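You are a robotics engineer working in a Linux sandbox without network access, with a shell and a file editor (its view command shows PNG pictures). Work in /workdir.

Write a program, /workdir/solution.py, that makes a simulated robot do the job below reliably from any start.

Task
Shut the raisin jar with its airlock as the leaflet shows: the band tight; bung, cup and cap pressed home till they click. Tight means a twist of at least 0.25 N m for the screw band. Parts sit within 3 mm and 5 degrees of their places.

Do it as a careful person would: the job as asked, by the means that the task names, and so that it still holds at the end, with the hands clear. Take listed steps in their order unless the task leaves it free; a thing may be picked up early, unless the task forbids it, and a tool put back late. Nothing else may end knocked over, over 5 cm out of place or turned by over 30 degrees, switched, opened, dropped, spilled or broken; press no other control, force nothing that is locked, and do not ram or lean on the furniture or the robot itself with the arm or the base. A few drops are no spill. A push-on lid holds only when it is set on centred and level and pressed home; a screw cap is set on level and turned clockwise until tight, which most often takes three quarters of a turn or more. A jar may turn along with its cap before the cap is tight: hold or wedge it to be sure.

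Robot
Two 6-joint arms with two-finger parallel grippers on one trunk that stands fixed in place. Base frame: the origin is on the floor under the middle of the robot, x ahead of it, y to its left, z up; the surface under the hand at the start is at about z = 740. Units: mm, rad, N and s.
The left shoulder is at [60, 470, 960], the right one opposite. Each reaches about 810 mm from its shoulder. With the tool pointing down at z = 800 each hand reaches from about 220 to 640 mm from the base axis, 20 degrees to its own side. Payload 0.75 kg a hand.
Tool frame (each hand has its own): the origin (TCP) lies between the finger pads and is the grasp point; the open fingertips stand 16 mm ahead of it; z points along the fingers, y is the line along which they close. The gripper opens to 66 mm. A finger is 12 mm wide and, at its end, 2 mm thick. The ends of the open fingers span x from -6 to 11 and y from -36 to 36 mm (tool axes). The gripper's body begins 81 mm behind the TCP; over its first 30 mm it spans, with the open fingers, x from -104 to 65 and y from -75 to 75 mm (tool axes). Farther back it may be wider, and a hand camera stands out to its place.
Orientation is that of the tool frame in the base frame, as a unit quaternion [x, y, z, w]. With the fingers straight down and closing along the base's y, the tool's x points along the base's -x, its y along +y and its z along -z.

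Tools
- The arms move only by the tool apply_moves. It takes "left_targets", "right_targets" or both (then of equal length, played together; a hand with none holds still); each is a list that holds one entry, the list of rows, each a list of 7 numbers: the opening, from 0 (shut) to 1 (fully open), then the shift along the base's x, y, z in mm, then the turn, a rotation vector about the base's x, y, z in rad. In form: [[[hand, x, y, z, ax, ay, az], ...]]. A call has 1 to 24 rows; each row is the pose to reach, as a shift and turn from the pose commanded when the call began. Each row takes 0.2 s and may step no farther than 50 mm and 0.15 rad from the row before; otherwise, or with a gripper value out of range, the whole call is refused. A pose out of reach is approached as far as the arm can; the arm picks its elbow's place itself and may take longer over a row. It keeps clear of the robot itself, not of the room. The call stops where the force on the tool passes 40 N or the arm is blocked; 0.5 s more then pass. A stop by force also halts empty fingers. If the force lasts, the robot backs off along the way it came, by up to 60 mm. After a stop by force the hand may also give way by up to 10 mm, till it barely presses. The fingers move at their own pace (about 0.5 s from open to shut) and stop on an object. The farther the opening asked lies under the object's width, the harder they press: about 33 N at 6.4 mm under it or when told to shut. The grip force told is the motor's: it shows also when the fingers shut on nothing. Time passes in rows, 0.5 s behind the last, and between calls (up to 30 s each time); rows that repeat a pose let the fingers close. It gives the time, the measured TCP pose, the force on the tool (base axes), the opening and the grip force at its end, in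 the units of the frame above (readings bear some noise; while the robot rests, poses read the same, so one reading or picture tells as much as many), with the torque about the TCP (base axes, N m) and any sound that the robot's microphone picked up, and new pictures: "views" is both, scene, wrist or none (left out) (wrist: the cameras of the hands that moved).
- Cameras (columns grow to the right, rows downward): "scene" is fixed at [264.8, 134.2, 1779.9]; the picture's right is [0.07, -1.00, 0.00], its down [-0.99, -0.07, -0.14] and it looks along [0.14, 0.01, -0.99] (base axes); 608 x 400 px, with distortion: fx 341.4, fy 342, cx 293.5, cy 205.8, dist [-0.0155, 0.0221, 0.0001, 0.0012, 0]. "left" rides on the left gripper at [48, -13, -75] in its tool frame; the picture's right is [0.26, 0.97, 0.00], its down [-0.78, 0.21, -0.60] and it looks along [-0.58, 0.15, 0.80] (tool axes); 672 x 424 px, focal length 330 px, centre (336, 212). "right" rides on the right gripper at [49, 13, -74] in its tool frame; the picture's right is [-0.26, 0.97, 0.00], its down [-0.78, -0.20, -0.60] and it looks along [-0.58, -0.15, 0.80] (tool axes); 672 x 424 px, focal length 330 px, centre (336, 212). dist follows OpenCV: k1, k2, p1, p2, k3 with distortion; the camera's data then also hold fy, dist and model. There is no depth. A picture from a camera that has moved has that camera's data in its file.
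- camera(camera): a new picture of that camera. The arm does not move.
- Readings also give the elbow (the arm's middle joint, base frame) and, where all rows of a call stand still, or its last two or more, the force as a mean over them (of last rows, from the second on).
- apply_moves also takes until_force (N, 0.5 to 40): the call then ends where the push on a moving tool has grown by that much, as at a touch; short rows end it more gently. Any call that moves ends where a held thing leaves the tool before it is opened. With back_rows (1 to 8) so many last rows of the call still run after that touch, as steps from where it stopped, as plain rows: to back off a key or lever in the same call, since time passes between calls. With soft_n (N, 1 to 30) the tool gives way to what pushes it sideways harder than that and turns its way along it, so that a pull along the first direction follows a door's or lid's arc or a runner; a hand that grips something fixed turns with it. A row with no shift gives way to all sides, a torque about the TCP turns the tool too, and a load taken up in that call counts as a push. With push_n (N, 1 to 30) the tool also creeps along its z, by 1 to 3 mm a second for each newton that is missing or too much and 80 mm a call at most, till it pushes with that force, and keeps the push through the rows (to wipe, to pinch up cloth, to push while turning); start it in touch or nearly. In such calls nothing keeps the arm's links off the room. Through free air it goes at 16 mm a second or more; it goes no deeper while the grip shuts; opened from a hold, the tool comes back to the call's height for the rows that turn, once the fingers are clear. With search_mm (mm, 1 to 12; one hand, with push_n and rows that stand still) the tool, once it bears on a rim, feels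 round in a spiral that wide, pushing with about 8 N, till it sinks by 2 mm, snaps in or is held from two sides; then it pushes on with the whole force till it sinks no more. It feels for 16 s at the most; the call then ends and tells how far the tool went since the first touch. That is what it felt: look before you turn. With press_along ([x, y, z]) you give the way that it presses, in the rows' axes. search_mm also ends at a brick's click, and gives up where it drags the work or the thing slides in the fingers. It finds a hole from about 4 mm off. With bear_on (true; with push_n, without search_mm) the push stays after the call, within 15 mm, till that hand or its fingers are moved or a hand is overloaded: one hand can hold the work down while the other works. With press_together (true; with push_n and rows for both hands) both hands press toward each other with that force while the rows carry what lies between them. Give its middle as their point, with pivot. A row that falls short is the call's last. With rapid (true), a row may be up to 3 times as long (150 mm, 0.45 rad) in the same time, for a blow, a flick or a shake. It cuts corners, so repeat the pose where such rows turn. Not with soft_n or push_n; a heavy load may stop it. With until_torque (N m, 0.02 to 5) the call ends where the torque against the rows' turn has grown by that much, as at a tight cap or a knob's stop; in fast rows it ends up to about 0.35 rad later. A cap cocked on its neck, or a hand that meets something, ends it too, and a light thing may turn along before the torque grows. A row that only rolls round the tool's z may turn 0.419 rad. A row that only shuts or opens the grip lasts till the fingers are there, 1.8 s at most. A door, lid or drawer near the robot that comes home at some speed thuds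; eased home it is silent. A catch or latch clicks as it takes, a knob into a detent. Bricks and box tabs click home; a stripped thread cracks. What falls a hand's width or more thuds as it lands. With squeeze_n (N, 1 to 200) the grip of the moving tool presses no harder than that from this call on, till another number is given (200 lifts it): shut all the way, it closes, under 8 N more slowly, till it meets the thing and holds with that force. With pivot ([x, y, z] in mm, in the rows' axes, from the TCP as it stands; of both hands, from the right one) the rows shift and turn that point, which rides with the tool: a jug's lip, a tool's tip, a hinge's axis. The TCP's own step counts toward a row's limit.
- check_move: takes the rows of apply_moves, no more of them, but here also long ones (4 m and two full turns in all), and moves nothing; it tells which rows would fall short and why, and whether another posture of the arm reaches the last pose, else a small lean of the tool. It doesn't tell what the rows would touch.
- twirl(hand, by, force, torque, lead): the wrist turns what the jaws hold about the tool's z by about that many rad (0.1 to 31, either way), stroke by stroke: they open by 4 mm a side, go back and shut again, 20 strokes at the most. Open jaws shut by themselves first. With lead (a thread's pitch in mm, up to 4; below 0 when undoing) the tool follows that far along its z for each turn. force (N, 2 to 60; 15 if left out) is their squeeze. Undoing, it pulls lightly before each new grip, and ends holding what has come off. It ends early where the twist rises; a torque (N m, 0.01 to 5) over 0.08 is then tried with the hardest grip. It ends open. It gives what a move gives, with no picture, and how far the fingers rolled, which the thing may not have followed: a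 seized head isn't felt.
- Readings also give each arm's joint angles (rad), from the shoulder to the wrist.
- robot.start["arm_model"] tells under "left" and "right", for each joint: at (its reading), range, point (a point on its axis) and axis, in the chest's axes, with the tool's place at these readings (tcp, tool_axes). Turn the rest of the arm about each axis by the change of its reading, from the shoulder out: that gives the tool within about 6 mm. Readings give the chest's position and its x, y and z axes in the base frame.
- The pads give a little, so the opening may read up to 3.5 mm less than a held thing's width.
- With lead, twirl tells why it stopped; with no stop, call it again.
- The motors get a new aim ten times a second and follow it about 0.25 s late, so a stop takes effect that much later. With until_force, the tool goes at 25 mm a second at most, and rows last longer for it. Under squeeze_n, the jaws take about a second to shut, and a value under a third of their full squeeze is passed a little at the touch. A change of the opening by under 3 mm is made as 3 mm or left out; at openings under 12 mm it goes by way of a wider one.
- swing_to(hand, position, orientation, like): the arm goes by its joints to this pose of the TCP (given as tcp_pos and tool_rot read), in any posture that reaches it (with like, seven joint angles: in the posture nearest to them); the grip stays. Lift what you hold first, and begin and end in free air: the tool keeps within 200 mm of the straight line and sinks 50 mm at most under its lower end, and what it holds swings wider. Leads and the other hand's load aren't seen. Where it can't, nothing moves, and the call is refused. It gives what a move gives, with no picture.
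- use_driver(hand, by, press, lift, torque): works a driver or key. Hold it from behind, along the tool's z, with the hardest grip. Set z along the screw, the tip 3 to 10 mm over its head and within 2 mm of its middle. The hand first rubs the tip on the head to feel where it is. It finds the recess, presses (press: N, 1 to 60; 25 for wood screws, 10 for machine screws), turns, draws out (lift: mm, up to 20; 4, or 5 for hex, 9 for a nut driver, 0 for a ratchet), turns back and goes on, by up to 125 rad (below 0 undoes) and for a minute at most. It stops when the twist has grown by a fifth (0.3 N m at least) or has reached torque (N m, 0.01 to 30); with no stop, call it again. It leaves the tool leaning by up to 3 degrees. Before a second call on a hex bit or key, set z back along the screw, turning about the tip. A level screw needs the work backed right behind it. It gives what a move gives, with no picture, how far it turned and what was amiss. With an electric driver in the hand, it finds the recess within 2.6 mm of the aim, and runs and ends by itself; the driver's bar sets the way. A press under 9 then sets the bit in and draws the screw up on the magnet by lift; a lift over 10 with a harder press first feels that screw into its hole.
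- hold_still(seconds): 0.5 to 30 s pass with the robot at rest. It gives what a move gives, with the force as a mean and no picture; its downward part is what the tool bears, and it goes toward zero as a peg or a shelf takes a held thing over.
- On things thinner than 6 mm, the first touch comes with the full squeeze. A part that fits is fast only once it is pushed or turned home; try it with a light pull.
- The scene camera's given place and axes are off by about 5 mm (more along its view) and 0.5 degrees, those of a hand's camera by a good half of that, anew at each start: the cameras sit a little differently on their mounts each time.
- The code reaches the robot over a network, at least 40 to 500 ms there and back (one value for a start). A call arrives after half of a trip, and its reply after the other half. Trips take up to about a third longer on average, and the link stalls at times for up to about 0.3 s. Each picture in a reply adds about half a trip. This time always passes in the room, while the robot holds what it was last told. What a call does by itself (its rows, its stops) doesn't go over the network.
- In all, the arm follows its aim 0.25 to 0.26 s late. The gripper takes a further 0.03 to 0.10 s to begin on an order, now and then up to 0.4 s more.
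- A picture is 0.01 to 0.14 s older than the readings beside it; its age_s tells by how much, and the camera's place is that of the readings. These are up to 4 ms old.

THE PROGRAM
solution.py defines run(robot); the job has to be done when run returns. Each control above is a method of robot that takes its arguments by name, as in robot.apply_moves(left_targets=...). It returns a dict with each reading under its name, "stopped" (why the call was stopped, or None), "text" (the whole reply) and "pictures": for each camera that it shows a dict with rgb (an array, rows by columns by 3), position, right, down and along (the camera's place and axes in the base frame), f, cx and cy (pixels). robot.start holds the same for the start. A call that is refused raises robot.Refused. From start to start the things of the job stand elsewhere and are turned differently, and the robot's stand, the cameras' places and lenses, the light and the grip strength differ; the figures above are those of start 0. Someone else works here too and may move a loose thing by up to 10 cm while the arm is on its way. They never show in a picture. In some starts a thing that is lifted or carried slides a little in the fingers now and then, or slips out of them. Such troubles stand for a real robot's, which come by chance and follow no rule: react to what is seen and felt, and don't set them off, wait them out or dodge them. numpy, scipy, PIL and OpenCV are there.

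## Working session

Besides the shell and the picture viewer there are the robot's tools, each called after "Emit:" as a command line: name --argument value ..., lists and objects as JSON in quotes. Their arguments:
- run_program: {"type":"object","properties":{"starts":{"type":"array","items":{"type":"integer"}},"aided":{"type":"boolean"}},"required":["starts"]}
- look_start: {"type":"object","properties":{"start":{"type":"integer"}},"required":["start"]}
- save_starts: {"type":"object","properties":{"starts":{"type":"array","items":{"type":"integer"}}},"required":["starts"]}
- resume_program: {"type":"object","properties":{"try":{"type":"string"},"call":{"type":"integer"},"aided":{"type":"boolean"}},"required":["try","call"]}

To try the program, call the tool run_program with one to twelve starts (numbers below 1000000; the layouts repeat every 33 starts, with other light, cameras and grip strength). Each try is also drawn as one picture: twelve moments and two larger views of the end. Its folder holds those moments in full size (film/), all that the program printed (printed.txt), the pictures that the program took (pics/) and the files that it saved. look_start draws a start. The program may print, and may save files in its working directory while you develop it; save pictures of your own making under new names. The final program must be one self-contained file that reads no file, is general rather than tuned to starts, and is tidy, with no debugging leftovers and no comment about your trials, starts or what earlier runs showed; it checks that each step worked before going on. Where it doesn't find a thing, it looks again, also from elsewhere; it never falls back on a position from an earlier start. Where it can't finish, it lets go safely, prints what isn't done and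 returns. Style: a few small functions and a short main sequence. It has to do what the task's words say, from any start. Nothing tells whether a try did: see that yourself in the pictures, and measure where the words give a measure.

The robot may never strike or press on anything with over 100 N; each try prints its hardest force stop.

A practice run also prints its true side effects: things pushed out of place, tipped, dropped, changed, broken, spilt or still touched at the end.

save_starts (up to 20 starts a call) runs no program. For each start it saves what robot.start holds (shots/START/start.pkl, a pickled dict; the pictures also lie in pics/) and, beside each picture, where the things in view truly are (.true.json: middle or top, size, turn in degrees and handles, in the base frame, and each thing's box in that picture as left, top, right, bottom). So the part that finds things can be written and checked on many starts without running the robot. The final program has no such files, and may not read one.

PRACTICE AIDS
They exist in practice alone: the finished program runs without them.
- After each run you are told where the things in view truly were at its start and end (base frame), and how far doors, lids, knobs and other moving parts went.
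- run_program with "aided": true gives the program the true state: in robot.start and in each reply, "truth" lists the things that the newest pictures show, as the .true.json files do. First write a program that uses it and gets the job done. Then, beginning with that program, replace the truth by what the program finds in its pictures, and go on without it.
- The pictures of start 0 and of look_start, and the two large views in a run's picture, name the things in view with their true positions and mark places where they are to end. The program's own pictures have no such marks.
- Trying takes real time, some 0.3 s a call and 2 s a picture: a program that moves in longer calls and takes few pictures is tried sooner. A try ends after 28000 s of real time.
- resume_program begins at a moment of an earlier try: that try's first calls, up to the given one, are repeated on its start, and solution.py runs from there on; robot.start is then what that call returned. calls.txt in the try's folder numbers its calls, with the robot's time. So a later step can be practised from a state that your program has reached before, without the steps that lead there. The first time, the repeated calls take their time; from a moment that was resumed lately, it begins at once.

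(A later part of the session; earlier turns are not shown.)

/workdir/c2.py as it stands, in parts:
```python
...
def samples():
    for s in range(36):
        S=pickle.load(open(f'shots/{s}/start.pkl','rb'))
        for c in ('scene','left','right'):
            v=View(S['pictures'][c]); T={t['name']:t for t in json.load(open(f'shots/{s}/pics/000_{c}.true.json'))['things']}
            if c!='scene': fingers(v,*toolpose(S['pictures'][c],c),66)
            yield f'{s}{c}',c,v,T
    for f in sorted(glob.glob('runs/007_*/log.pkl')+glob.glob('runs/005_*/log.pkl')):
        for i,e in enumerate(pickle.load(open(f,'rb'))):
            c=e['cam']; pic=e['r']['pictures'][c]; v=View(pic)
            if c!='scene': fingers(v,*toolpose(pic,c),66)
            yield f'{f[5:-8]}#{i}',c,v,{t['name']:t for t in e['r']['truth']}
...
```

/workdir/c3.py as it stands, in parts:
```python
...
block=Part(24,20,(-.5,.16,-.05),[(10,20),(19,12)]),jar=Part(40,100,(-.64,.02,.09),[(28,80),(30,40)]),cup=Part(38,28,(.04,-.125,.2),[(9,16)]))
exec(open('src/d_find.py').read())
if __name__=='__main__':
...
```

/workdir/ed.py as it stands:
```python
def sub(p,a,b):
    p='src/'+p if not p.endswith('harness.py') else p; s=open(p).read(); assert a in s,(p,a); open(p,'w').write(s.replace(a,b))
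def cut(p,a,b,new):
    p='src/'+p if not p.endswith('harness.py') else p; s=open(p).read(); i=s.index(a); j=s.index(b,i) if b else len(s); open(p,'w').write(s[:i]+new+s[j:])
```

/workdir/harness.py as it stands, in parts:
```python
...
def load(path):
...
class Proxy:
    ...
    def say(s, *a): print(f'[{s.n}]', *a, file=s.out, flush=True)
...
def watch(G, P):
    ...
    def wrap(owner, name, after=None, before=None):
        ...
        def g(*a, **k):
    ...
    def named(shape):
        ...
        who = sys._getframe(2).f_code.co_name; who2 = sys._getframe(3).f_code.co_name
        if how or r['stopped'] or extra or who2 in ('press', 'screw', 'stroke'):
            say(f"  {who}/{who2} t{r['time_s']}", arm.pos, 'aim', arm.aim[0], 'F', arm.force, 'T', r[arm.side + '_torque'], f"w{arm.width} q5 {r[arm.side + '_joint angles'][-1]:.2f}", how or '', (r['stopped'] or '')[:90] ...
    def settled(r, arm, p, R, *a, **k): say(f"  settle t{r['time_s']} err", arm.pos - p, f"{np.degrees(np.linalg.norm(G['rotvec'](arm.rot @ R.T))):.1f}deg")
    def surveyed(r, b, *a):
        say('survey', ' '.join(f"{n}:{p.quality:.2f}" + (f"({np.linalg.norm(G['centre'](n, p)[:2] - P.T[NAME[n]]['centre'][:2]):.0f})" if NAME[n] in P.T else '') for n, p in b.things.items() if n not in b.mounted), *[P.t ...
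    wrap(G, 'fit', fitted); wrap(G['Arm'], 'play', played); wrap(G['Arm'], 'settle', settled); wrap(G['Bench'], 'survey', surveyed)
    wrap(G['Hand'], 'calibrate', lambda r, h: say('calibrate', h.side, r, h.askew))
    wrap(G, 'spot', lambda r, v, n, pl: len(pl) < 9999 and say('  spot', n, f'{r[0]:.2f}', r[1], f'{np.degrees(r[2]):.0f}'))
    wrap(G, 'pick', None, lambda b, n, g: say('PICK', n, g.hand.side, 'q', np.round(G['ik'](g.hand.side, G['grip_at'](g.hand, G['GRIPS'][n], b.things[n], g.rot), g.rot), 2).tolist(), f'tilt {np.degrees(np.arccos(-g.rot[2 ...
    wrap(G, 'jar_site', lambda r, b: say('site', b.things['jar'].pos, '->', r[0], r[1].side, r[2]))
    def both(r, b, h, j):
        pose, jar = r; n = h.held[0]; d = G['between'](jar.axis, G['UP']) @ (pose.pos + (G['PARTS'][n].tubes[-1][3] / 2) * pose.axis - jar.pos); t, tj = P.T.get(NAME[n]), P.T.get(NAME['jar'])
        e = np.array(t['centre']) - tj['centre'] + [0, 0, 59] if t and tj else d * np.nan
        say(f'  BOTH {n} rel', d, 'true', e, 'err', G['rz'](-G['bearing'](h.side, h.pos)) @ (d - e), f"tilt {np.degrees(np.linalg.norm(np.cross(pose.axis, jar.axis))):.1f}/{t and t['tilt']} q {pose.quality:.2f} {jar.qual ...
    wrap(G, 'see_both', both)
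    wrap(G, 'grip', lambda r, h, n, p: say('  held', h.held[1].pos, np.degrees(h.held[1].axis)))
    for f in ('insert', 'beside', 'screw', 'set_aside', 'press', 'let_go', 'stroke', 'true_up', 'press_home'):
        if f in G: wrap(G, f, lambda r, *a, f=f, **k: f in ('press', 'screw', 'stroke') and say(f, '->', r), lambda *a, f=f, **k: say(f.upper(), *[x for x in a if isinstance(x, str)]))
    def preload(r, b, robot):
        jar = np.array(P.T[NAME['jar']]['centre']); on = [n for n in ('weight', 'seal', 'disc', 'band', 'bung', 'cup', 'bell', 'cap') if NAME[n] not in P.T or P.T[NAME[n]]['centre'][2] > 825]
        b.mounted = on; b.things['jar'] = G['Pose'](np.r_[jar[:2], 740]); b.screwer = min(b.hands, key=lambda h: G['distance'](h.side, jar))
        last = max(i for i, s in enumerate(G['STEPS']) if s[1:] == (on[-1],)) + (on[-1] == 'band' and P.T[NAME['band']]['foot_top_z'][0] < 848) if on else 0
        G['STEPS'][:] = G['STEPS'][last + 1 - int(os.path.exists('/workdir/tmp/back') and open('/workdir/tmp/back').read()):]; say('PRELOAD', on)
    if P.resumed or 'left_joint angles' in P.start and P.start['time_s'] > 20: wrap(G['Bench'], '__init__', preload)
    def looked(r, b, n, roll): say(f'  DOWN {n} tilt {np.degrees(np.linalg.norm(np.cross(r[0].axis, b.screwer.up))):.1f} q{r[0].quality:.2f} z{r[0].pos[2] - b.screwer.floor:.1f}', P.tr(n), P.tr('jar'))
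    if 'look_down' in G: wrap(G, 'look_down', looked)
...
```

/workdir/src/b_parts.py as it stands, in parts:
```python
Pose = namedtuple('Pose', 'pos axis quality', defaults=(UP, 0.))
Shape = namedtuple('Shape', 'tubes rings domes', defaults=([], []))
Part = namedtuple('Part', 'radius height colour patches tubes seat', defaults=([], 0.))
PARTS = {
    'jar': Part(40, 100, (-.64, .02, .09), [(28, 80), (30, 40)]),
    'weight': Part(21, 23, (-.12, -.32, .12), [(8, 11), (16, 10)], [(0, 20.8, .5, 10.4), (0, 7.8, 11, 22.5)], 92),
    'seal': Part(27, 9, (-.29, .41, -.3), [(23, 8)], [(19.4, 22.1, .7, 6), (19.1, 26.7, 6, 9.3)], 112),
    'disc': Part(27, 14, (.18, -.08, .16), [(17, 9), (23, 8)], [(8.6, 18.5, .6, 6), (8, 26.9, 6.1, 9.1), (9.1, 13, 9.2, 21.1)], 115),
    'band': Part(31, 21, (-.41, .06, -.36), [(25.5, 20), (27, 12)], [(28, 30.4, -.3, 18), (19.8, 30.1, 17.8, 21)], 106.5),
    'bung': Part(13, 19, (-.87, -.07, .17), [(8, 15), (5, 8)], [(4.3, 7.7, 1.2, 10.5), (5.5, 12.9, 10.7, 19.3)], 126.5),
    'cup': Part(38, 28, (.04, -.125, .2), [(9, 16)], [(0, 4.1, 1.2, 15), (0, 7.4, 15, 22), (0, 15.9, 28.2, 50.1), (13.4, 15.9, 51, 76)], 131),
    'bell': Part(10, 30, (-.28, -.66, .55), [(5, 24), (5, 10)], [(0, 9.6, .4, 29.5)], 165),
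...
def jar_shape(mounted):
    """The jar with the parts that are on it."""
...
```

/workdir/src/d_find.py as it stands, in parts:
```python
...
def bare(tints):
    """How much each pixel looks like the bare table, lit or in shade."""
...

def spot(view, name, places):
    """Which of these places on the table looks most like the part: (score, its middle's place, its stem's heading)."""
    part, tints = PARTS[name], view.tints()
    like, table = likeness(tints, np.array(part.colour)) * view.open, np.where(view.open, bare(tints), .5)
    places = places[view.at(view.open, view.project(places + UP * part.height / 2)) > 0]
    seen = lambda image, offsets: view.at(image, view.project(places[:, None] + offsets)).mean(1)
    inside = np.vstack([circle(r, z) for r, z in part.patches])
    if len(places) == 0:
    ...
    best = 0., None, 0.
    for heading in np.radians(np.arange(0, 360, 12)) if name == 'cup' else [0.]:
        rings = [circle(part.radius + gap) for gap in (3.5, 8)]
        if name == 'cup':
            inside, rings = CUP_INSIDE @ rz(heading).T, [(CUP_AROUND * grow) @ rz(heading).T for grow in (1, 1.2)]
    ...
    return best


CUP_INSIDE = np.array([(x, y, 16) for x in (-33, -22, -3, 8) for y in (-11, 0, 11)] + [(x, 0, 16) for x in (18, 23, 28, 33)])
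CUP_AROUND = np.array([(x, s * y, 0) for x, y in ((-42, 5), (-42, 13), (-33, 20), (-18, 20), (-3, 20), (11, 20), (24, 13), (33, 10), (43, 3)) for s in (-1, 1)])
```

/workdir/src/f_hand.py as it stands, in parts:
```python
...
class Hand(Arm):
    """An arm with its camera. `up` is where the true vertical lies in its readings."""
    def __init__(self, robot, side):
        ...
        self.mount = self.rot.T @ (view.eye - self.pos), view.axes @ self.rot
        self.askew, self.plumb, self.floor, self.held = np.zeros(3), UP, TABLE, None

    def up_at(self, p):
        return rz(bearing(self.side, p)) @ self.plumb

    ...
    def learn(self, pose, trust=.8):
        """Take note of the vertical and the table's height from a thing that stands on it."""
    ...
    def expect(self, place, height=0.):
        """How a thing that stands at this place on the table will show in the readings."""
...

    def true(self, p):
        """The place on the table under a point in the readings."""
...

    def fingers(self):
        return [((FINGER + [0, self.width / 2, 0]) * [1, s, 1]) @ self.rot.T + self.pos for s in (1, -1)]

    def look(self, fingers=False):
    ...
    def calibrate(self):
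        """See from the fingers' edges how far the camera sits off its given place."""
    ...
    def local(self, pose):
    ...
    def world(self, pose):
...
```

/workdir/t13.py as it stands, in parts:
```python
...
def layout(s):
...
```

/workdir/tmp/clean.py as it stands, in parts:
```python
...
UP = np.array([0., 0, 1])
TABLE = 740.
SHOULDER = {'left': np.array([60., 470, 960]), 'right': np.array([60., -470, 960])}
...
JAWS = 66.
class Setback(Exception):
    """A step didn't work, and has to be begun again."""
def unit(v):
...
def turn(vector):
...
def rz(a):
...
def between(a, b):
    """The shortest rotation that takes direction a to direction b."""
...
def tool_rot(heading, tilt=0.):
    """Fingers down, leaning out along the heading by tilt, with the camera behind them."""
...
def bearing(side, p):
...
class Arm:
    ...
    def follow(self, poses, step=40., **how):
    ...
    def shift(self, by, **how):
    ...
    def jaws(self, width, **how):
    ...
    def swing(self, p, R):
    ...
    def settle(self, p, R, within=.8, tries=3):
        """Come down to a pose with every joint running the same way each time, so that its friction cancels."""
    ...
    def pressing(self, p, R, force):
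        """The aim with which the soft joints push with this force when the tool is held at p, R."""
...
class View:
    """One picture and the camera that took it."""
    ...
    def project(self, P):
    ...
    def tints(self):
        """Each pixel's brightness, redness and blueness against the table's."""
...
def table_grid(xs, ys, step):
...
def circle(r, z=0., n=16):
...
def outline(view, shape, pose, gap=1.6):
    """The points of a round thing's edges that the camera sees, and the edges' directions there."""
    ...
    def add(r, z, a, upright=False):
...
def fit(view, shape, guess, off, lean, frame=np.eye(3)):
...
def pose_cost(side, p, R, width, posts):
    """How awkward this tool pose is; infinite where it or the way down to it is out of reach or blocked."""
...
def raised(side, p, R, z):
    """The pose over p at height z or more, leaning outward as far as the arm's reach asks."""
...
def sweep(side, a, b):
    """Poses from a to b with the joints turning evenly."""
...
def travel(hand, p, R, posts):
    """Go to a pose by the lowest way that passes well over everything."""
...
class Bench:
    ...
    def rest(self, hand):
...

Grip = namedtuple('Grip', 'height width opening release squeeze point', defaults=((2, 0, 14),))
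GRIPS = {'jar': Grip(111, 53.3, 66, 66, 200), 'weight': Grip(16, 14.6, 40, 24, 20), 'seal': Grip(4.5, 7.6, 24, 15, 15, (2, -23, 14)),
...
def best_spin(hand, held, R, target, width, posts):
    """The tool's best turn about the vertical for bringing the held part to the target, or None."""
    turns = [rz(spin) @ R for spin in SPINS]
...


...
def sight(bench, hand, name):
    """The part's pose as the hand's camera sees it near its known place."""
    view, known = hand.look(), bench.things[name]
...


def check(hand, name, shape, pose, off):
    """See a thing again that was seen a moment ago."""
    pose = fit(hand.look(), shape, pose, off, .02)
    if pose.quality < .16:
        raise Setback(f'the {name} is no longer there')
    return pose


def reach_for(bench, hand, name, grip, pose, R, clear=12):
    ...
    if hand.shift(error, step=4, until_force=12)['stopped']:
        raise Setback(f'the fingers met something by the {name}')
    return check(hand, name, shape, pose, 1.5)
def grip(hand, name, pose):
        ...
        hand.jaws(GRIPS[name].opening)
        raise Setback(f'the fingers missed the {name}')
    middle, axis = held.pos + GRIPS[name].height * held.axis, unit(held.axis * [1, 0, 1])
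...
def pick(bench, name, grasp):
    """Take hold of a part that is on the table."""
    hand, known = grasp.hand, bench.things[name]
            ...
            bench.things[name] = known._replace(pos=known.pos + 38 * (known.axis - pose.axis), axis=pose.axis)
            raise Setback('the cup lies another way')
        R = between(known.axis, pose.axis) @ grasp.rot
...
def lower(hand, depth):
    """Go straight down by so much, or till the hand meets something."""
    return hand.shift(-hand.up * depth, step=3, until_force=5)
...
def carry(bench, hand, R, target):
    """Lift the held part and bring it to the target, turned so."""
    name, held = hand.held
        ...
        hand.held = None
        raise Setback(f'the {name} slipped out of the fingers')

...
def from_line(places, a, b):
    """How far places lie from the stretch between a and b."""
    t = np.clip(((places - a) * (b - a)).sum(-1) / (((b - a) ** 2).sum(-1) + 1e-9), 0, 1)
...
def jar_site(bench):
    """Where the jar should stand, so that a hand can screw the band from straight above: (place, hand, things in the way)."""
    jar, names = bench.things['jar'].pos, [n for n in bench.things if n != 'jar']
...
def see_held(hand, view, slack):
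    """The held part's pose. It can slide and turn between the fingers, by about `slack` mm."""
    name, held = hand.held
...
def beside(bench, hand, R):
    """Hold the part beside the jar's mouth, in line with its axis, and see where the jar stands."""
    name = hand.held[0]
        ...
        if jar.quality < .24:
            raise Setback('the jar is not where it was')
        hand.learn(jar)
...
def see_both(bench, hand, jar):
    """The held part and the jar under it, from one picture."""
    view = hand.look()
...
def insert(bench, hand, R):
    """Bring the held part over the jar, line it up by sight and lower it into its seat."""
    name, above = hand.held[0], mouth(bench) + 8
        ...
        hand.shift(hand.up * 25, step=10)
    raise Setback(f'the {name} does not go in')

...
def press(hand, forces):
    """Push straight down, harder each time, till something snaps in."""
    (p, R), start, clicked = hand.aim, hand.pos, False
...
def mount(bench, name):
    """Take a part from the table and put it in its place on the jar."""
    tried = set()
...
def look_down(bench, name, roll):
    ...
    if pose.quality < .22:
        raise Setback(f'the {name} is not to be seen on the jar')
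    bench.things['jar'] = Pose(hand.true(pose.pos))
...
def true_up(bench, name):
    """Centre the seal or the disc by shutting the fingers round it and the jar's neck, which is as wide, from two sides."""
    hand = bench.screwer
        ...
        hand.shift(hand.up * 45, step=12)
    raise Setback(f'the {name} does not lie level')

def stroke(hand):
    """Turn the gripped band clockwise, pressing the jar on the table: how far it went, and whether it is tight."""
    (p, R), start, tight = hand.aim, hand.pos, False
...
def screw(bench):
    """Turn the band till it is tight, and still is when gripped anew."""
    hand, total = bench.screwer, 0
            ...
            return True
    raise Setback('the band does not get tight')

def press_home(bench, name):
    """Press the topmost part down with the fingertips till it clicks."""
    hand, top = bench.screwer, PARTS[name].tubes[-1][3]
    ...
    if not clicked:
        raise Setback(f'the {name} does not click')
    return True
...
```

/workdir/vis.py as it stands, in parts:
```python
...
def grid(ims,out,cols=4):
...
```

View /workdir/tmp/s.png

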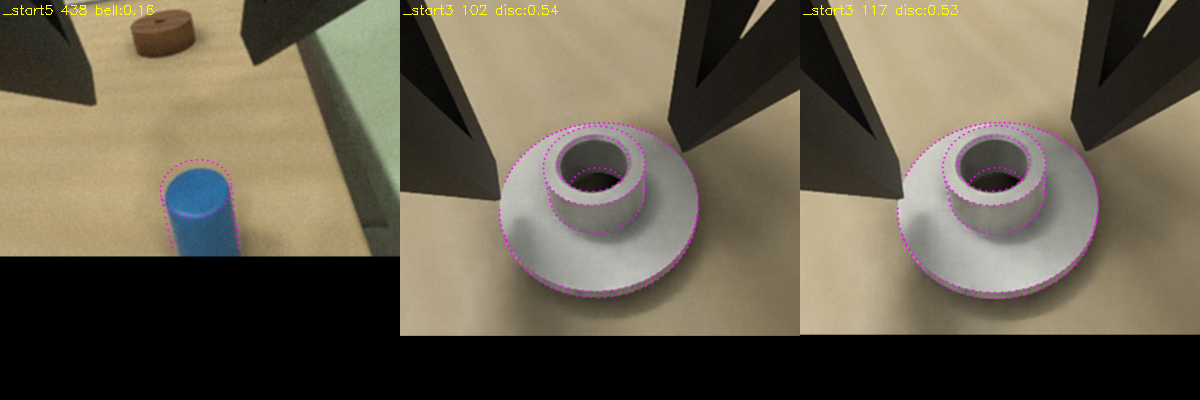

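```bash
cd /workdir && cat > src/h_bench.py <<'E'


def lying(name, place, heading, up=UP):
    """The pose of a part that rests at this place on the table."""
    stem = unit(np.cross(rz(heading)[:, 1], up))
    return Pose(place + 52 * stem + 16 * up, -stem) if name == 'cup' else Pose(place, up)


def centre(name, pose):
    return np.r_[(pose.pos + 52 * pose.axis * (name == 'cup'))[:2], TABLE]


def top_of(mounted):
    """The height of the jar with these parts on it."""
    return max([118] + [PARTS[n].seat + PARTS[n].tubes[-1][3] for n in mounted])


def distance(side, places):
    return np.linalg.norm((places - SHOULDER[side])[..., :2], axis=-1)


class Bench:
    """What is known of the table: where things lie, what is on the jar, and where the top is bare."""
    PLACES = table_grid((170, 780), (-420, 440), 3)
    CELLS = table_grid((130, 820), (-470, 490), 8)

    def __init__(self, robot):
        self.robot, self.hands = robot, [Hand(robot, side) for side in SHOULDER]
        self.things, self.mounted, self.misses = {}, [], {name: [] for name in PARTS}
        for hand in self.hands:
            hand.swing(*hand.rest)
            hand.calibrate()

    @property
    def screwer(self):
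        return min(self.hands, key=lambda hand: distance(hand.side, self.things['jar'].pos))

    def park(self):
        for hand in self.hands:
            if np.linalg.norm(hand.pos - hand.rest[0]) > 40:
                travel(hand, *hand.rest, self.posts())
                hand.swing(*hand.rest)

    def survey(self):
        """With the arms out of the way, find everything that is still on the table."""
        self.park()
        view = View(self.robot.camera(camera='scene')['pictures']['scene'])
        self.bare = view.at(bare(view.tints()) * view.open, view.project(self.CELLS)) > .2
        for name in PARTS:
            if name not in self.mounted:
                self.notice(view, name)

    def notice(self, view, name, least=0.):
        """Look for a thing in a picture, but not where a close look has missed it twice."""
        places, known, part = self.PLACES, self.things.get(name), PARTS[name]
        if len(self.misses[name]) > 1:
            places = places[cKDTree(self.misses[name]).query(places, 2)[0][:, 1] > 18]
        for lid in ('seal', 'disc', 'band') if name == 'jar' else ():
            if lid in self.mounted:
                part = PARTS[name]._replace(colour=PARTS[lid].colour, patches=[(r, z + PARTS[lid].seat) for r, z in PARTS[lid].patches])
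        score, place, heading = spot(view, part, places)
        if score > least or not known:
            pose = lying(name, place, heading)
            if known and name == 'cup' and np.linalg.norm(place - centre(name, known)) < 25 and known.quality > 1:
                pose = lying(name, place, np.arctan2(-known.axis[1], -known.axis[0]))
                score = 2
            self.things[name] = pose._replace(quality=score)

    def posts(self, but=None, mounted=None):
        """What stands in the way, as upright posts (x, y, radius, top)."""
        rows, top = [], top_of(mounted or self.mounted)
        for name, pose in self.things.items():
            if name == 'jar':
                tiers = [(0, 41, 98), (0, 31, min(top, 133)), (0, 20, top)]
            else:
                tiers = [(10, 9, 24), (38, 17, 32), (64, 17, 32)] if name == 'cup' else [(0, PARTS[name].radius, PARTS[name].tubes[-1][3])]
            if name != but and name not in self.mounted:
                rows += [[*(pose.pos + z * pose.axis)[:2], r, TABLE + h] for z, r, h in tiers]
        if but:
            gap = np.linalg.norm(self.CELLS - centre(but, self.things[but]), axis=1) - PARTS[but].radius
            rows += [[x, y, 3, TABLE + 18] for x, y, _ in self.CELLS[self.taken(self.things) & (gap < 50)]]
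        return np.array(rows + [[0, 0, 1, 0]])

    def taken(self, ignore):
        """Which cells of the table aren't bare, leaving out the things named."""
        taken = ~self.bare
        for name in set(ignore) - set(self.mounted):
            taken &= np.linalg.norm(self.CELLS - centre(name, self.things[name]), axis=1) > PARTS[name].radius + .4 * PARTS[name].height + 12
        return taken

    def vacant(self, places, radius, ignore=()):
        """Which places have bare table all round, but for the things named."""
        return cKDTree(self.CELLS[self.taken(ignore)]).query(places)[0] > radius
E
cat > src/i_grasp.py <<'E'


Grip = namedtuple('Grip', 'height width opening release squeeze point', defaults=(0, 0, 0, 0, (2, 0, 14)))
GRIPS = {'jar': Grip(111, 53.3, 66, 66, 200), 'weight': Grip(16, 14.6, 40, 24, 20), 'seal': Grip(4.5, 7.6, 24, 15, 15, (2, -23, 14)),
         'disc': Grip(15, 24.9, 46, 40, 20), 'band': Grip(10, 60.2, 66, 66, 200, (0, 0, 14)), 'bung': Grip(16, 22.5, 46, 40, 10),
         'cup': Grip(48, 30, 54, 46, 15, (2, 0, 9)), 'bell': Grip(24, 18.5, 40, 26, 15), 'cap': Grip(6, 37, 60, 54, 15),
         'block': Grip(9, 47, 66, 62, 20)}
Grasp = namedtuple('Grasp', 'hand rot held')
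SPINS = np.radians(np.arange(0, 360, 15))


def shape_of(bench, name):
    return jar_shape(bench.mounted) if name == 'jar' else Shape(PARTS[name].tubes)


def grip_point(hand, grip):
    return grip.point * np.array([1, 1 if hand.side == 'left' else -1, 1])


def grip_at(hand, grip, pose, R):
    """Where the TCP has to be to grip a part so. Beside a lying part the lower fingertip stays off the table."""
    p = pose.pos + grip.height * pose.axis - R @ grip_point(hand, grip)
    if abs(pose.axis[2]) < .5:
        tips = np.array([(x, y * (grip.opening / 2 + 2.6), 16) for x in (-2.2, 7.5) for y in (-1, 1)]) @ R.T + p
        p = p + hand.up * max(0, -14 - ((tips - pose.pos) @ hand.up).min())
    return p


def squared(hand, name, pose):
    """The pose, in the tool's frame, that a part takes when the fingers shut on it."""
    grip = GRIPS[name]
    middle, axis = pose.pos + grip.height * pose.axis, unit(pose.axis * [1, 0, 1])
    middle[1] = grip_point(hand, grip)[1]
    return Pose(middle - grip.height * axis, axis)


def hover_at(hand, name, pose, R):
    """Where the TCP has to be for the camera to have a good view of a part."""
    return pose.pos + (GRIPS[name].height - 5) * pose.axis - R @ (grip_point(hand, GRIPS[name]) + [-8, 0, 52])


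def tool_turns(name, pose):
    """The turns of the tool that could take a part, and how awkward each is."""
    tilts = np.radians([0, 8, 16, 24, 32, 39, 45, 50, 55, -8, -16, -24])
    if name != 'cup':
        return [(tool_rot(spin, tilt), 6 * abs(tilt) * (1 + (tilt < 0))) for tilt in tilts for spin in SPINS]
    heading = np.arctan2(-pose.axis[1], -pose.axis[0])
    return [(turn(roll * pose.axis) @ tool_rot(heading + flip + skew, tilt), 5 * abs(tilt) + 6 * abs(roll) + 30 * roll ** 2 + 8 * abs(skew) + 30 * skew ** 2)
            for tilt in tilts for roll in np.arange(-3, 4) * .18 for skew in np.arange(-2, 3) * .26 for flip in (0, np.pi)]


def grasps(bench, name, mounted=None):
    """The ways to take a part off the table, the easiest first."""
    pose, posts, grip, found = bench.things[name], bench.posts(name, mounted), GRIPS[name], []
    for R, awkward in tool_turns(name, pose):
        for hand in bench.hands:
            p = grip_at(hand, grip, pose, R)
            cost = awkward + pose_cost(hand.side, p, R, grip.opening, posts) + .008 * distance(hand.side, bench.things['jar'].pos)
            if cost < np.inf and (cost := cost + pose_cost(hand.side, hover_at(hand, name, pose, R), R, grip.opening, posts) / 2) < np.inf:
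                found.append((cost, Grasp(hand, R, squared(hand, name, Pose(R.T @ (pose.pos - p), R.T @ pose.axis)))))
    return [grasp for cost, grasp in sorted(found, key=lambda each: each[0])]


def best_spin(hand, held, R, target, width, posts):
    """The tool's best turn about the vertical for bringing the held part to the target, or None."""
    turns = [rz(spin) @ R for spin in SPINS]
    costs = [pose_cost(hand.side, target - R @ held.pos, R, width, posts) for R in turns]
    return turns[np.argmin(costs)] if min(costs) < np.inf else None


def sight(bench, hand, name):
    """The part's pose as the hand's camera sees it near its known place."""
    view, known, shape = hand.look(), bench.things[name], shape_of(bench, name)
    guesses, lean = [hand.expect(centre(name, known), PARTS[name].height)], .055 if PARTS[name].radius > 19 else .03
    if name == 'cup':
        heading, lean = np.arctan2(known.axis[1], known.axis[0]), (.03, .03, .06)
        guesses = [lying(name, guesses[0].pos, heading + flip + off, hand.up) for flip in (0, np.pi) for off in (-.2, 0, .2)]
    pose = max((fit(view, shape, guess, (15, 15, 7), lean) for guess in guesses), key=lambda pose: pose.quality * len(outline(view, shape, pose)[0]))
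    if pose.quality < .22:
        bench.misses[name].append(centre(name, known))
        raise Setback(f'the {name} is not where it seemed to be')
    if name != 'cup' and PARTS[name].radius > 19:
        hand.learn(pose)
    return pose


def check(hand, name, shape, pose, off):
    """See a thing again that was seen a moment ago."""
    pose = fit(hand.look(), shape, pose, off, .02)
    if pose.quality < .16:
        raise Setback(f'the {name} is no longer there')
    return pose


def reach_for(bench, hand, name, grip, pose, R, clear):
    """Bring the open fingers round the part from so far above, and give its pose as last seen."""
    shape = shape_of(bench, name)
    for _ in range(3):
        hand.settle(grip_at(hand, grip, pose, R) + clear * hand.up, R, 1.2, 2)
        pose = check(hand, name, shape, pose, 4)
        error = grip_at(hand, grip, pose, hand.rot) - hand.pos
        if np.linalg.norm(np.cross(error, hand.up)) < 1.8:
            break
    goal = hand.pos + error
    if hand.shift(error, step=4, until_force=12)['stopped'] and (hand.pos - goal) @ hand.up > 2.5:
        raise Setback(f'the fingers met something by the {name}')
    return check(hand, name, shape, pose, 1.5)


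def holds(hand, name):
    return abs(hand.width - GRIPS[name].width) < 4


def shut_on(hand, name):
    hand.jaws(0, squeeze_n=GRIPS[name].squeeze)
    if not holds(hand, name):
        hand.jaws(GRIPS[name].opening)
        raise Setback(f'the fingers missed the {name}')


def pick(bench, name, grasp):
    """Take hold of a part that is on the table."""
    hand, known = grasp.hand, bench.things[name]
    hand.jaws(GRIPS[name].opening)
    R = between(UP, hand.up_at(known.pos)) @ grasp.rot
    over = hover_at(hand, name, known, R)
    travel(hand, over, R, bench.posts())
    hand.settle(over, R, 3, 1)
    pose = sight(bench, hand, name)
    if name == 'cup':
        if pose.axis @ known.axis < .9:
            bench.things[name] = lying(name, centre(name, known), np.arctan2(-pose.axis[1], -pose.axis[0]))._replace(quality=2)
            raise Setback('the cup lies another way')
        R = between(known.axis, pose.axis) @ grasp.rot
    pose = hand.local(reach_for(bench, hand, name, GRIPS[name], pose, R, 24 if name in ('band', 'cup') else 13))
    shut_on(hand, name)
    hand.held, hand.taken = (name, squared(hand, name, pose)), grasp.rot


def lower(hand, depth):
    """Go straight down by so much, or till the hand meets something."""
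    return hand.shift(-hand.up * depth, step=3, until_force=5)


def let_go(hand, name):
    hand.jaws(GRIPS[name].release)
    hand.held = None
    hand.shift(hand.up * 60, step=12)


def carry(bench, hand, R, target):
    """Lift the held part and bring it to the target, turned so."""
    name, held = hand.held
    hand.shift(hand.up * 45, step=15)
    travel(hand, target - R @ held.pos, R, bench.posts(name))
    hand.settle(target - R @ held.pos, R, 3, 1)
    if not holds(hand, name):
        hand.held = None
        raise Setback(f'the {name} slipped out of the fingers')


def from_line(places, a, b):
    """How far places lie from the stretch between a and b."""
    t = np.clip(((places - a) * (b - a)).sum(-1) / (((b - a) ** 2).sum(-1) + 1e-9), 0, 1)
    return np.linalg.norm(places - a - t[..., None] * (b - a), axis=-1)


def handy_places(bench, name, site):
    """Free places for a part, clear of the jar's way to its site and in easy reach from there, the nearest first."""
    places, side = table_grid((200, 620), (-360, 360), 14), min(SHOULDER, key=lambda side: distance(side, site))
    room = from_line(places, bench.things['jar'].pos, site) > PARTS[name].radius + 105
    places = places[room & (distance(side, places) > 300) & bench.vacant(places, PARTS[name].radius + 30, [name])]
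    return places[np.argsort(np.linalg.norm(places - centre(name, bench.things[name]), axis=1) + 4 * np.maximum(distance(side, places) - 550, 0))]


def landing(bench, name, grasp, places):
    """The first of the places where a part held so can be put down: (the tool's turn, the part's position) or None."""
    level, posts = between(grasp.rot[:, 1], unit(grasp.rot[:, 1] * [1, 1, 0])) @ grasp.rot, bench.posts(name)
    middle = grasp.held.pos + 52 * (name == 'cup') * grasp.held.axis
    for place in places[:40]:
        place = place + 16 * (name == 'cup') * UP
        R = best_spin(grasp.hand, Pose(middle), level, place, GRIPS[name].release, posts)
        if R is not None:
            return R, place + R @ (grasp.held.pos - middle)


def put_down(bench, hand, R, target):
    name, held = hand.held
    carry(bench, hand, R, target + UP * 25)
    lower(hand, 50)
    bench.things[name] = Pose(target, R @ held.axis, 2)
    let_go(hand, name)


def set_aside(bench, name, site):
    """Move a part to a handy place."""
    places = handy_places(bench, name, site)
    for grasp in grasps(bench, name)[:12]:
        if spot := landing(bench, name, grasp, places):
            pick(bench, name, grasp)
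            return put_down(bench, grasp.hand, *spot)
    raise Setback(f'the {name} cannot be reached')
E
cat > src/j_steps.py <<'E'


def jar_site(bench):
    """Where the jar should stand, so that a hand can screw the band from straight above: (place, hand, things in the way)."""
    jar, names = bench.things['jar'].pos, [n for n in bench.things if n != 'jar' and n not in bench.mounted]
    places = table_grid((260, 600), (-300, 300), 10)
    cost = .012 * np.linalg.norm(places - jar, axis=1) + 100 * ~bench.vacant(places, 60, bench.things)
    in_way = {}
    for name in names:
        at, radius = centre(name, bench.things[name]), PARTS[name].radius
        in_way[name] = (from_line(at, jar, places) < radius + 52) | (np.linalg.norm(places - at, axis=1) < radius + 68)
        lean = np.min([np.maximum(distance(s, places) - 540, distance(s, at) - 585) for s in SHOULDER], 0)
        cost += 2.5 * in_way[name] + (name != 'block') * np.clip(lean / 100, 0, 2) ** 2 / 2
    costs = [cost + 100 * ((distance(s, places) > 530) | (distance(s, jar) > 720)) + .015 * abs(distance(s, places) - 470) for s in SHOULDER]
    side, i = np.unravel_index(np.argmin(costs), np.shape(costs))
    return places[i], bench.hands[side], [n for n in names if in_way[n][i]]


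def bring_jar(bench):
    """Move the jar, if need be, to where a hand can work on it from straight above."""
    jar = bench.things['jar']
    if distance(bench.screwer.side, jar.pos) < 555:
        return True
    site, hand, in_way = jar_site(bench)
    if in_way:
        return set_aside(bench, in_way[0], site)
    posts = bench.posts('jar')
    for grasp in grasps(bench, 'jar'):
        if grasp.hand is hand and pose_cost(hand.side, site - grasp.rot @ grasp.held.pos, grasp.rot, JAWS, posts) < np.inf:
            pick(bench, 'jar', grasp)
            hand.shift(hand.up * 30, step=6)
            hand.shift(between(UP, hand.up) @ (site - jar.pos), step=10)
            lower(hand, 50)
            return let_go(hand, 'jar')
    raise Setback('the jar cannot be reached')


def see_held(hand, view, slack):
    """The held part's pose. It can slide and turn between the fingers, by about `slack` mm."""
    name, held = hand.held
    pose = fit(view, Shape(PARTS[name].tubes), hand.world(held), (slack, .7, slack), (.025, .02 + .01 * slack, .025), hand.rot)
    if pose.quality < .8 * held.quality and slack < 4:
        return see_held(hand, view, 4)
    hand.held, view.solids = (name, hand.local(pose)), [(PARTS[name].tubes, pose)]
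    return pose


def beside(bench, hand, R):
    """Hold the part beside the jar's mouth, in line with its axis, and see where the jar stands."""
    name, top = hand.held[0], top_of(bench.mounted)
    jar = hand.expect(bench.things['jar'].pos, top)
    for clear, slack, off, lean in ((28, 4, (15, 15, 6), .04), (14, 1, 4, .025), (14, 1, 4, .025)):
        held = hand.held[1]
        R = between(R @ held.axis, jar.axis) @ R
        aside = R[:, 1] * ((-52 if hand.side == 'left' else 52) + held.pos[1]) * (name != 'cup')
        target = jar.pos + (top + clear) * jar.axis + aside
        if slack > 1:
            carry(bench, hand, R, target)
        else:
            hand.settle(target - R @ held.pos, R, 2, 1)
        view = hand.look()
        pose, jar = see_held(hand, view, slack), fit(view, jar_shape(bench.mounted), jar, off, lean)
        if jar.quality < .22:
            raise Setback('the jar is not where it was')
        hand.learn(jar)
        if np.linalg.norm(np.cross(pose.axis, jar.axis)) < .022:
            break
    return jar, R


def see_both(bench, hand, jar):
    """The held part and the jar under it, from one picture."""
    view = hand.look()
    return see_held(hand, view, 1), fit(view, jar_shape(bench.mounted), jar, (3, 3, 2), .012)


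ENTER = dict(weight=92, seal=112, disc=115, band=112, bung=127, cup=132, bell=189, cap=200)
PLAY = dict(weight=8, seal=10, disc=10, band=9, bung=5, cup=6, bell=8, cap=4)


def insert(bench, hand, R):
    """Bring the held part over the jar, line it up by sight and lower it into its seat."""
    name, above = hand.held[0], top_of(bench.mounted) + 8
    jar, R = beside(bench, hand, R)
    for attempt in range(12):
        aside = rz(2.4 * attempt)[:, 0] * .55 * max(0, attempt - 1) ** .5
        for _ in range(4):
            R = between(R @ hand.held[1].axis, jar.axis) @ R
            hand.settle(jar.pos + above * jar.axis + aside - R @ hand.held[1].pos, R, .7, 3)
            pose, jar = see_both(bench, hand, jar)
            error = jar.pos + ENTER[name] * jar.axis + aside - pose.pos
            if np.linalg.norm(np.cross(error, jar.axis)) < 1:
                break
        hand.shift(error - jar.axis * (name != 'bell') * 3, step=3, until_force=5)
        pose, jar = see_both(bench, hand, jar)
        if (pose.pos - jar.pos) @ jar.axis - ENTER[name] < PLAY[name]:
            return jar
        hand.shift(hand.up * 25, step=10)
    raise Setback(f'the {name} does not go in')


def press(hand, forces):
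    """Push straight down, harder each time, till something snaps in."""
    (p, R), start, clicked = hand.aim, hand.pos, False
    for force in forces:
        here = p + hand.up * ((hand.pos - start) @ hand.up)
        clicked = clicks(hand.follow([hand.pressing(here, R, -force * hand.up)], step=2.5))
        if clicked:
            break
    hand.follow([(p + hand.up * ((hand.pos - start) @ hand.up + 7), R)], step=5)
    return clicked


def clicks(reply):
    return any(sound in str(reply.get('heard')) for sound in ('snap', 'click'))


def way_to_jar(bench, name):
    """A grasp by which a part can be taken and stood upright on the jar, and the tool's turn there; or None."""
    seat, posts, tried = bench.things['jar'].pos + UP * (ENTER[name] + 15 * (name == 'weight')), bench.posts('jar'), set()
    for grasp in grasps(bench, name):
        kind = grasp.hand.side, *grasp.held.axis.round(1)
        if kind not in tried and (grasp.held.axis[0] > 0 if name == 'cup' else grasp.held.axis[2] < -.84):
            tried.add(kind)
            R = best_spin(grasp.hand, grasp.held, between(grasp.rot @ grasp.held.axis, UP) @ grasp.rot, seat, GRIPS[name].release, posts)
            if R is not None:
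                return grasp, R


def mount(bench, name):
    """Take a part from the table and put it in its place on the jar."""
    jar = bench.things['jar'].pos
    for later in ('bell', 'cap') if name == 'cup' else ():
        if not grasps(bench, later, list(ENTER)):
            return set_aside(bench, later, jar)
    way = way_to_jar(bench, name)
    if not way:
        return set_aside(bench, name, jar)
    hand = way[0].hand
    pick(bench, name, way[0])
    insert(bench, hand, way[1])
    if name == 'band':
        press(hand, (10,))
    let_go(hand, name)
    bench.mounted.append(name)
    return True


def look_down(bench, name, roll=0.):
    """See the jar's topmost part from straight above: the hand, the part's pose, and the tool's turn."""
    hand, part, top = bench.screwer, PARTS[name], top_of(bench.mounted)
    jar = hand.expect(bench.things['jar'].pos, top)
    R = between(UP, jar.axis) @ tool_rot(bearing(hand.side, jar.pos)) @ rz(roll)
    over, R = raised(hand.side, jar.pos + (top + 46) * jar.axis, R, 0)
    if np.linalg.norm(hand.pos - over) > 60:
        travel(hand, over, R, bench.posts())
    hand.follow(sweep(hand.side, hand.aim, (over + UP * 15, R)))
    hand.settle(over, R, 3, 1)
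    view = hand.look()
    if name == 'cup':
        jar = fit(view, jar_shape(bench.mounted), jar, (15, 15, 7), .04)
    pose = fit(view, Shape(part.tubes), Pose(jar.pos + part.seat * jar.axis, jar.axis), *((2, .02) if name == 'cup' else ((15, 15, 7), .06)))
    if pose.quality < .2:
        raise Setback(f'the {name} is not to be seen on the jar')
    return pose, R


def true_up(bench, name):
    """Centre the seal or the disc by shutting the fingers round it and the jar's neck, which is as wide, from two sides."""
    hand = bench.screwer
    hand.jaws(JAWS)
    for attempt in range(4):
        pose, R = look_down(bench, name)
        if attempt and np.linalg.norm(np.cross(pose.axis, hand.up)) < .045:
            return True
        reach_for(bench, hand, name, Grip(110 - PARTS[name].seat, point=(0, 0, 14)), pose, R, 26)
        for roll in (0, 1.57):
            hand.follow([(hand.aim[0], R @ rz(roll))])
            hand.jaws(0, squeeze_n=12)
            hand.jaws(JAWS)
        hand.shift(hand.up * 45, step=12)
    raise Setback(f'the {name} does not lie level')


def stroke(hand):
    """Turn the gripped band clockwise, pressing the jar on the table: how far it went, and whether it is tight."""
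    (p, R), start = hand.aim, hand.pos
    p1, R1 = hand.pressing(p, R, -21 * hand.up)
    hand.follow([(p1, R1)], step=3)
    for turned in np.arange(1, 10) * .6:
        reply = hand.follow([(p1 - hand.up * .6 * turned, R1 @ rz(turned))])
        sunk, twist = (start - hand.pos) @ hand.up, -hand.rot[:, 2] @ reply[hand.side + '_torque']
        if twist > .42 or sunk > 10:
            break
    hand.follow([(p + hand.up * (7 - sunk), R @ rz(turned - .03))], step=5)
    return turned, twist > .42 and sunk < 13


def screw(bench):
    """Turn the band till it is tight, and still is when gripped anew."""
    hand = bench.screwer
    hand.jaws(JAWS)
    for attempt in range(14):
        band, R = look_down(bench, 'band', -2.7 + .1 * (attempt % 3))
        hand.learn(Pose(band.pos - 109 * band.axis, band.axis))
        reach_for(bench, hand, 'band', GRIPS['band']._replace(height=12), band, between(-R[:, 2], hand.up) @ R, 24)
        shut_on(hand, 'band')
        turned, tight = stroke(hand)
        let_go(hand, 'band')
        if tight and turned < 1:
            return True
    raise Setback('the band does not get tight')


def press_home(bench, name):
    """Press the topmost part down with the fingertips till it clicks."""
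    hand, top = bench.screwer, PARTS[name].tubes[-1][3]
    hand.jaws(dict(bung=14, cup=16, cap=18)[name], squeeze_n=200)
    pose, R = look_down(bench, name)
    reach_for(bench, hand, name, Grip(top + 4, point=(2.6, 0, 16)), pose, R, 6)
    lower(hand, 14)
    clicked = press(hand, (8, 13, 18, 22, 26, 29, 32))
    hand.shift(hand.up * 40, step=12)
    if not clicked:
        raise Setback(f'the {name} does not click')
    return True


def recover(bench):
    """Draw back after a setback, and put down what is held."""
    for hand in bench.hands:
        if hand.held and hand.held[0] == 'jar':
            lower(hand, 50)
            let_go(hand, 'jar')
        elif hand.held and holds(hand, hand.held[0]):
            name, held = hand.held
            put_down(bench, hand, *landing(bench, name, Grasp(hand, hand.taken, held), handy_places(bench, name, bench.things['jar'].pos)))
        elif np.linalg.norm(hand.pos - hand.rest[0]) > 40:
            hand.held = None
            hand.jaws(min(JAWS, hand.width + 10))
            hand.shift(hand.up * 45, step=12)


STEPS = [(bring_jar,), (mount, 'weight'), (mount, 'seal'), (true_up, 'seal'), (mount, 'disc'), (true_up, 'disc'), (mount, 'band'), (screw,),
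         (mount, 'bung'), (press_home, 'bung'), (mount, 'cup'), (press_home, 'cup'), (mount, 'bell'), (mount, 'cap'), (press_home, 'cap')]


def run(robot):
    bench = Bench(robot)
    for step, *names in STEPS:
        for _ in range(8 if step is bring_jar else 4):
            try:
                bench.survey()
                if step(bench, *names):
                    break
            except Setback as why:
                print(why)
                recover(bench)
        else:
            break
    bench.park()
E
python3 - <<'E'
from ed import *
cut('f_hand.py',"    def true(self, p):","    def fingers","")
sub('f_hand.py',"UP, TABLE, None\n","UP, TABLE, None\n        s = np.sign(SHOULDER[side][1])\n        self.rest = np.array([300., 560 * s, 1040]), tool_rot(.3 * s, .3)\n")
sub('d_find.py',"def spot(view, name, places):","def spot(view, part, places):")
sub('d_find.py',"    part, tints = PARTS[name], view.tints()\n","    tints, cup = view.tints(), part is PARTS['cup']\n")
sub('d_find.py',"if name == 'cup' else [0.]","if cup else [0.]")
sub('d_find.py',"        if name == 'cup':","        if cup:")
sub('d_find.py',"(x, y, 16) for x in (-33, -22, -3, 8) for y in (-11, 0, 11)] + [(x, 0, 16) for x in (18, 23, 28, 33)]","(x, y, 16) for x in (-19, -8, 8, 19) for y in (-11, 0, 11)] + [(x, 0, 16) for x in (29, 35, 41, 47)]")
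sub('d_find.py',"((-42, 5), (-42, 13), (-33, 20), (-18, 20), (-3, 20), (11, 20), (24, 13), (33, 10), (43, 3))","((-28, 5), (-28, 13), (-19, 20), (-4, 20), (9, 20), (22, 20), (35, 13), (46, 10), (57, 3))")
sub('b_parts.py',"'cup': Part(38, 28","'cup': Part(44, 28")
sub('i_grasp.py',"        if spot := landing(bench, name, grasp, places):","        if way := landing(bench, name, grasp, places):")
sub('i_grasp.py',"grasp.hand, *spot)","grasp.hand, *way)")
sub('harness.py',"wrap(G, 'grip', lambda r, h, n, p: say('  held', h.held[1].pos, np.degrees(h.held[1].axis)))","wrap(G, 'pick', lambda r, b, n, g: say('  held', g.hand.held[1].pos, np.degrees(g.hand.held[1].axis), g.hand.width))")
sub('harness.py',"    wrap(G, 'spot', lambda r, v, n, pl: len(pl) < 9999 and say('  spot', n, f'{r[0]:.2f}', r[1], f'{np.degrees(r[2]):.0f}'))\n","")
sub('harness.py',"; b.screwer = min(b.hands, key=lambda h: G['distance'](h.side, jar))","")
sub('harness.py',"def looked(r, b, n, roll):","def looked(r, b, n, *a):")
sub('harness.py',"f'tilt {np.degrees(np.arccos(-g.rot[2, 2])):.0f}')","f'tilt {np.degrees(np.arccos(-g.rot[2, 2])):.0f} yz {np.degrees(g.rot[2, 1]):.0f} skew {np.degrees(g.rot[:, 1] @ b.things[n].axis):.0f}')")
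E
./build.sh dev; cat > dry.py <<'E'
"""plans every layout offline, without a robot"""
import sys,time
from lib import *
import lib
from t13 import layout
G=lib.__dict__
def dry(s):
    st=pickle.load(open(f'shots/{s}/start.pkl','rb')); L=layout(s)
    for k in range(34,70,33):
        pass
    rb=type('R',(),{'start':st})(); b=Bench.__new__(Bench); b.hands=[Hand(rb,sd) for sd in SHOULDER]; b.mounted=[]; b.things={}; out=[]
    for n,t in L.items():
        if t:
            c=np.r_[t['centre'][:2],740.]; h=np.radians(t['yaw'])
            b.things[n]=lying(n,c-14*rz(h)[:,0]*(n=='cup'),h)
    if 'jar' not in b.things: return print(s,'no jar')
    def paint():
        C=b.CELLS; b.bare=(C[:,0]>225)&(C[:,0]<700)&(abs(C[:,1])<340)
        for n,p in b.things.items():
            if n not in b.mounted: b.bare&=np.linalg.norm(C-centre(n,p),axis=1)>PARTS[n].radius
    def pick_(bench,n,g):
        g.hand.held=(n,g.held); out.append(f"{n}:{g.hand.side[0]}{np.degrees(np.arccos(-g.rot[2,2])):.0f}"+(f"/r{np.degrees(g.rot[2,1]):.0f}s{np.degrees(g.rot[:,1]@b.things[n].axis):.0f}" if n=='cup' else ''))
        if n=='jar': b.things['jar']=Pose(jar_site(b)[0]); out.append('MOVED'); raise StopIteration
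    def put_(bench,h,R,t): n,held=h.held; b.things[n]=Pose(t,R@held.axis); out.append('ASIDE')
    def ins_(bench,h,R): out[-1]+=f">{np.degrees(np.arccos(-R[2,2])):.0f}" if h.held[0]=='cup' else ''
    G.update(pick=pick_,put_down=put_,insert=ins_,press=lambda *a:0,let_go=lambda *a:0)
    for step,*names in STEPS:
        if step not in (bring_jar,mount) or names and names[0] not in b.things: continue
        for _ in range(7):
            paint()
            try:
                if step(b,*names): break
            except StopIteration: pass
            except Setback as w: out.append(f'FAIL({w})'); names and b.mounted.append(names[0]); break
        else: out.append('LOOP')
    print(s,' '.join(out),flush=True)
for s in map(int,sys.argv[1:]): dry(s)
E
(timeout 550 python3 dry.py $(seq 0 2 32) > tmp/d0.txt 2>&1 & timeout 550 python3 dry.py $(seq 1 2 32) > tmp/d1.txt 2>&1; wait); sort -n tmp/d0.txt tmp/d1.txt | sed 's/weight/w/g; s/[a-z]*:[lr]0 //g'
```

```text
0 jar:l8 MOVED w:l24 seal:l16 band:l16 cup:r34/r28s15>82 bell:l24 cap:l0
1 jar:l16 MOVED w:l16 seal:l16 disc:l8 cup:r13/r10s0 ASIDE cup:l0/r0s-0>90 bell:l32 cap:l0
2 jar:l8 MOVED disc:l16 band:r8 bung:l16 cup:l53/r-29s0 ASIDE cup:l0/r0s0>90 bell:r24 cap:r16
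3 w:l16 seal:l16 disc:r16 bung:r8 cup:r0/r0s-0>90 bell:r24 cap:l24
4 jar:l32 MOVED seal:l16 disc:l24 cup:r0/r0s0>90 bell:l16 ASIDE cap:l0
5 jar:l24 MOVED w:l24 seal:l8 disc:l16 band:l32 bung:l24 cup:r13/r-10s-0>82 bell:r32 cap:l0
6 disc:l32 band:l32 bung:l8 cup:r32/r29s-0>82 bell:l16 cap:l8
7 w:l8 FAIL(the seal cannot be reached) disc:l16 ASIDE bung:l24 cup:l0/r0s0>90 cap:l8
8 jar:l24 MOVED w:l39 ASIDE disc:l8 ASIDE bung:l16 cup:l24/r0s-0>114 ASIDE cap:l24
9 w:r8 disc:r24 band:r32 cup:l8/r0s0>82 cap:r0
10 w:r8 seal:r16 bung:r24 cup:r0/r0s-0>90 bell:l8 ASIDE cap:r32
11 ASIDE jar:l16 MOVED disc:l39 ASIDE band:r8 bung:l8 cup:r8/r0s-0>98 cap:r16
12 jar:r8 MOVED seal:r8 disc:r16 bung:r16 cup:r0/r0s-0>90 bell:r16 cap:r16
13 jar:l8 MOVED w:r24 band:r16 FAIL(the cap cannot be reached) FAIL(the cap cannot be reached)
14 jar:r8 MOVED seal:l16 disc:l24 bung:l8 cup:r19/r-10s0>106 cap:r32
15 jar:r8 MOVED w:r8 disc:l32 ASIDE band:r8 bung:r16 FAIL(the cup cannot be reached) cap:r0
16 band:r8 ASIDE jar:r24 MOVED w:r16 seal:r8 disc:l16 cup:l0/r0s0>90 cap:r32
17 jar:l8 MOVED ASIDE seal:l32 disc:l16 band:l16 cup:r0/r0s-0>90 ASIDE cap:l32
18 w:l8 disc:r39 ASIDE band:l16 bung:l8 cup:r0/r0s-15>90 bell:l16 cap:l8
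19 seal:r16 disc:l32 bung:r8 cup:r39/r0s-0>51 bell:l24 ASIDE bell:r8 cap:r32
20 w:l8 seal:r8 disc:l8 band:r8 cup:r0/r0s0>90 bell:r16 cap:r16
21 w:r8 disc:l8 ASIDE cup:r0/r0s0>90 bell:r8 cap:r8
22 ASIDE jar:r16 MOVED w:l16 bung:l32 FAIL(the cap cannot be reached) bell:r24 FAIL(the cap cannot be reached)
23 jar:r16 MOVED w:r16 seal:r24 disc:l32 ASIDE cup:r10/r-10s15>90 bell:r32 cap:r0
24 jar:l24 MOVED w:l24 disc:l24 cup:r0/r0s-0>90 bell:l8 cap:l32
25 jar:r8 MOVED w:l8 disc:r8 band:l24 bung:r24 cup:r26/r-20s-0>106 bell:r8 cap:r16
26 MOVED w:l16 band:l16 FAIL(the cup cannot be reached) bell:l32 cap:l16
27 ASIDE jar:l16 MOVED w:l8 ASIDE bung:l16 cup:l0/r0s0>90 cap:l16
28 jar:r8 MOVED w:r24 disc:l32 bung:r32 cup:r13/r-10s0>98 bell:l32 ASIDE cap:r16
29 ASIDE FAIL(the cup cannot be reached) ASIDE w:r32 seal:r32 disc:r32 band:r32 bung:r32 cup:r26/r10s-0>114 ASIDE ASIDE ASIDE ASIDE ASIDE ASIDE ASIDE LOOP ASIDE ASIDE ASIDE ASIDE ASIDE ASIDE ASIDE LOOP
30 jar:r8 MOVED w:l16 seal:l16 disc:r32 bung:r24 cup:r0/r0s-0>90 bell:r8 cap:r32
31 jar:l8 MOVED w:l16 seal:l32 disc:l16 band:l24 bung:l8 FAIL(the cup cannot be reached) ASIDE cap:l0
32 FAIL(the w cannot be reached) bung:l16 cup:l0/r0s0>90 bell:l24 cap:l32
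```

```bash
cd /workdir && cat > t14.py <<'E'
import sys
from lib import *
from t13 import layout
ims=[]
for s in map(int,sys.argv[1:]):
    im=np.full((330,440,3),255,np.uint8); px=lambda p:(int(220-p[1]*.58),int(320-(p[0]-190)*.58))
    for sd in SHOULDER:
        for r in (555,593,735): cv2.circle(im,px(SHOULDER[sd]),int(r*.58),(200,200,200),1)
    for n,t in layout(s).items():
        if t:
            p=np.array(t['centre'])
            if n=='cup':
                d=rz(np.radians(t['yaw']))[:,0]; cv2.line(im,px(p-30*d),px(p-5*d),(0,160,160),18); cv2.line(im,px(p),px(p+38*d),(0,160,160),4)
            else: cv2.circle(im,px(p),int(PARTS[n].radius*.58),(200,0,0),1)
            cv2.putText(im,n,(px(p)[0]-12,px(p)[1]+3),0,.35,(0,0,0))
    cv2.putText(im,str(s),(5,20),0,.7,(0,0,255)); ims.append(im)
grid(ims,'tmp/s.png',4); print('ok')
E
rm -f tmp/s.png; python3 t14.py 7 13 15 22 26 29 31 32
```

```text
ok
```

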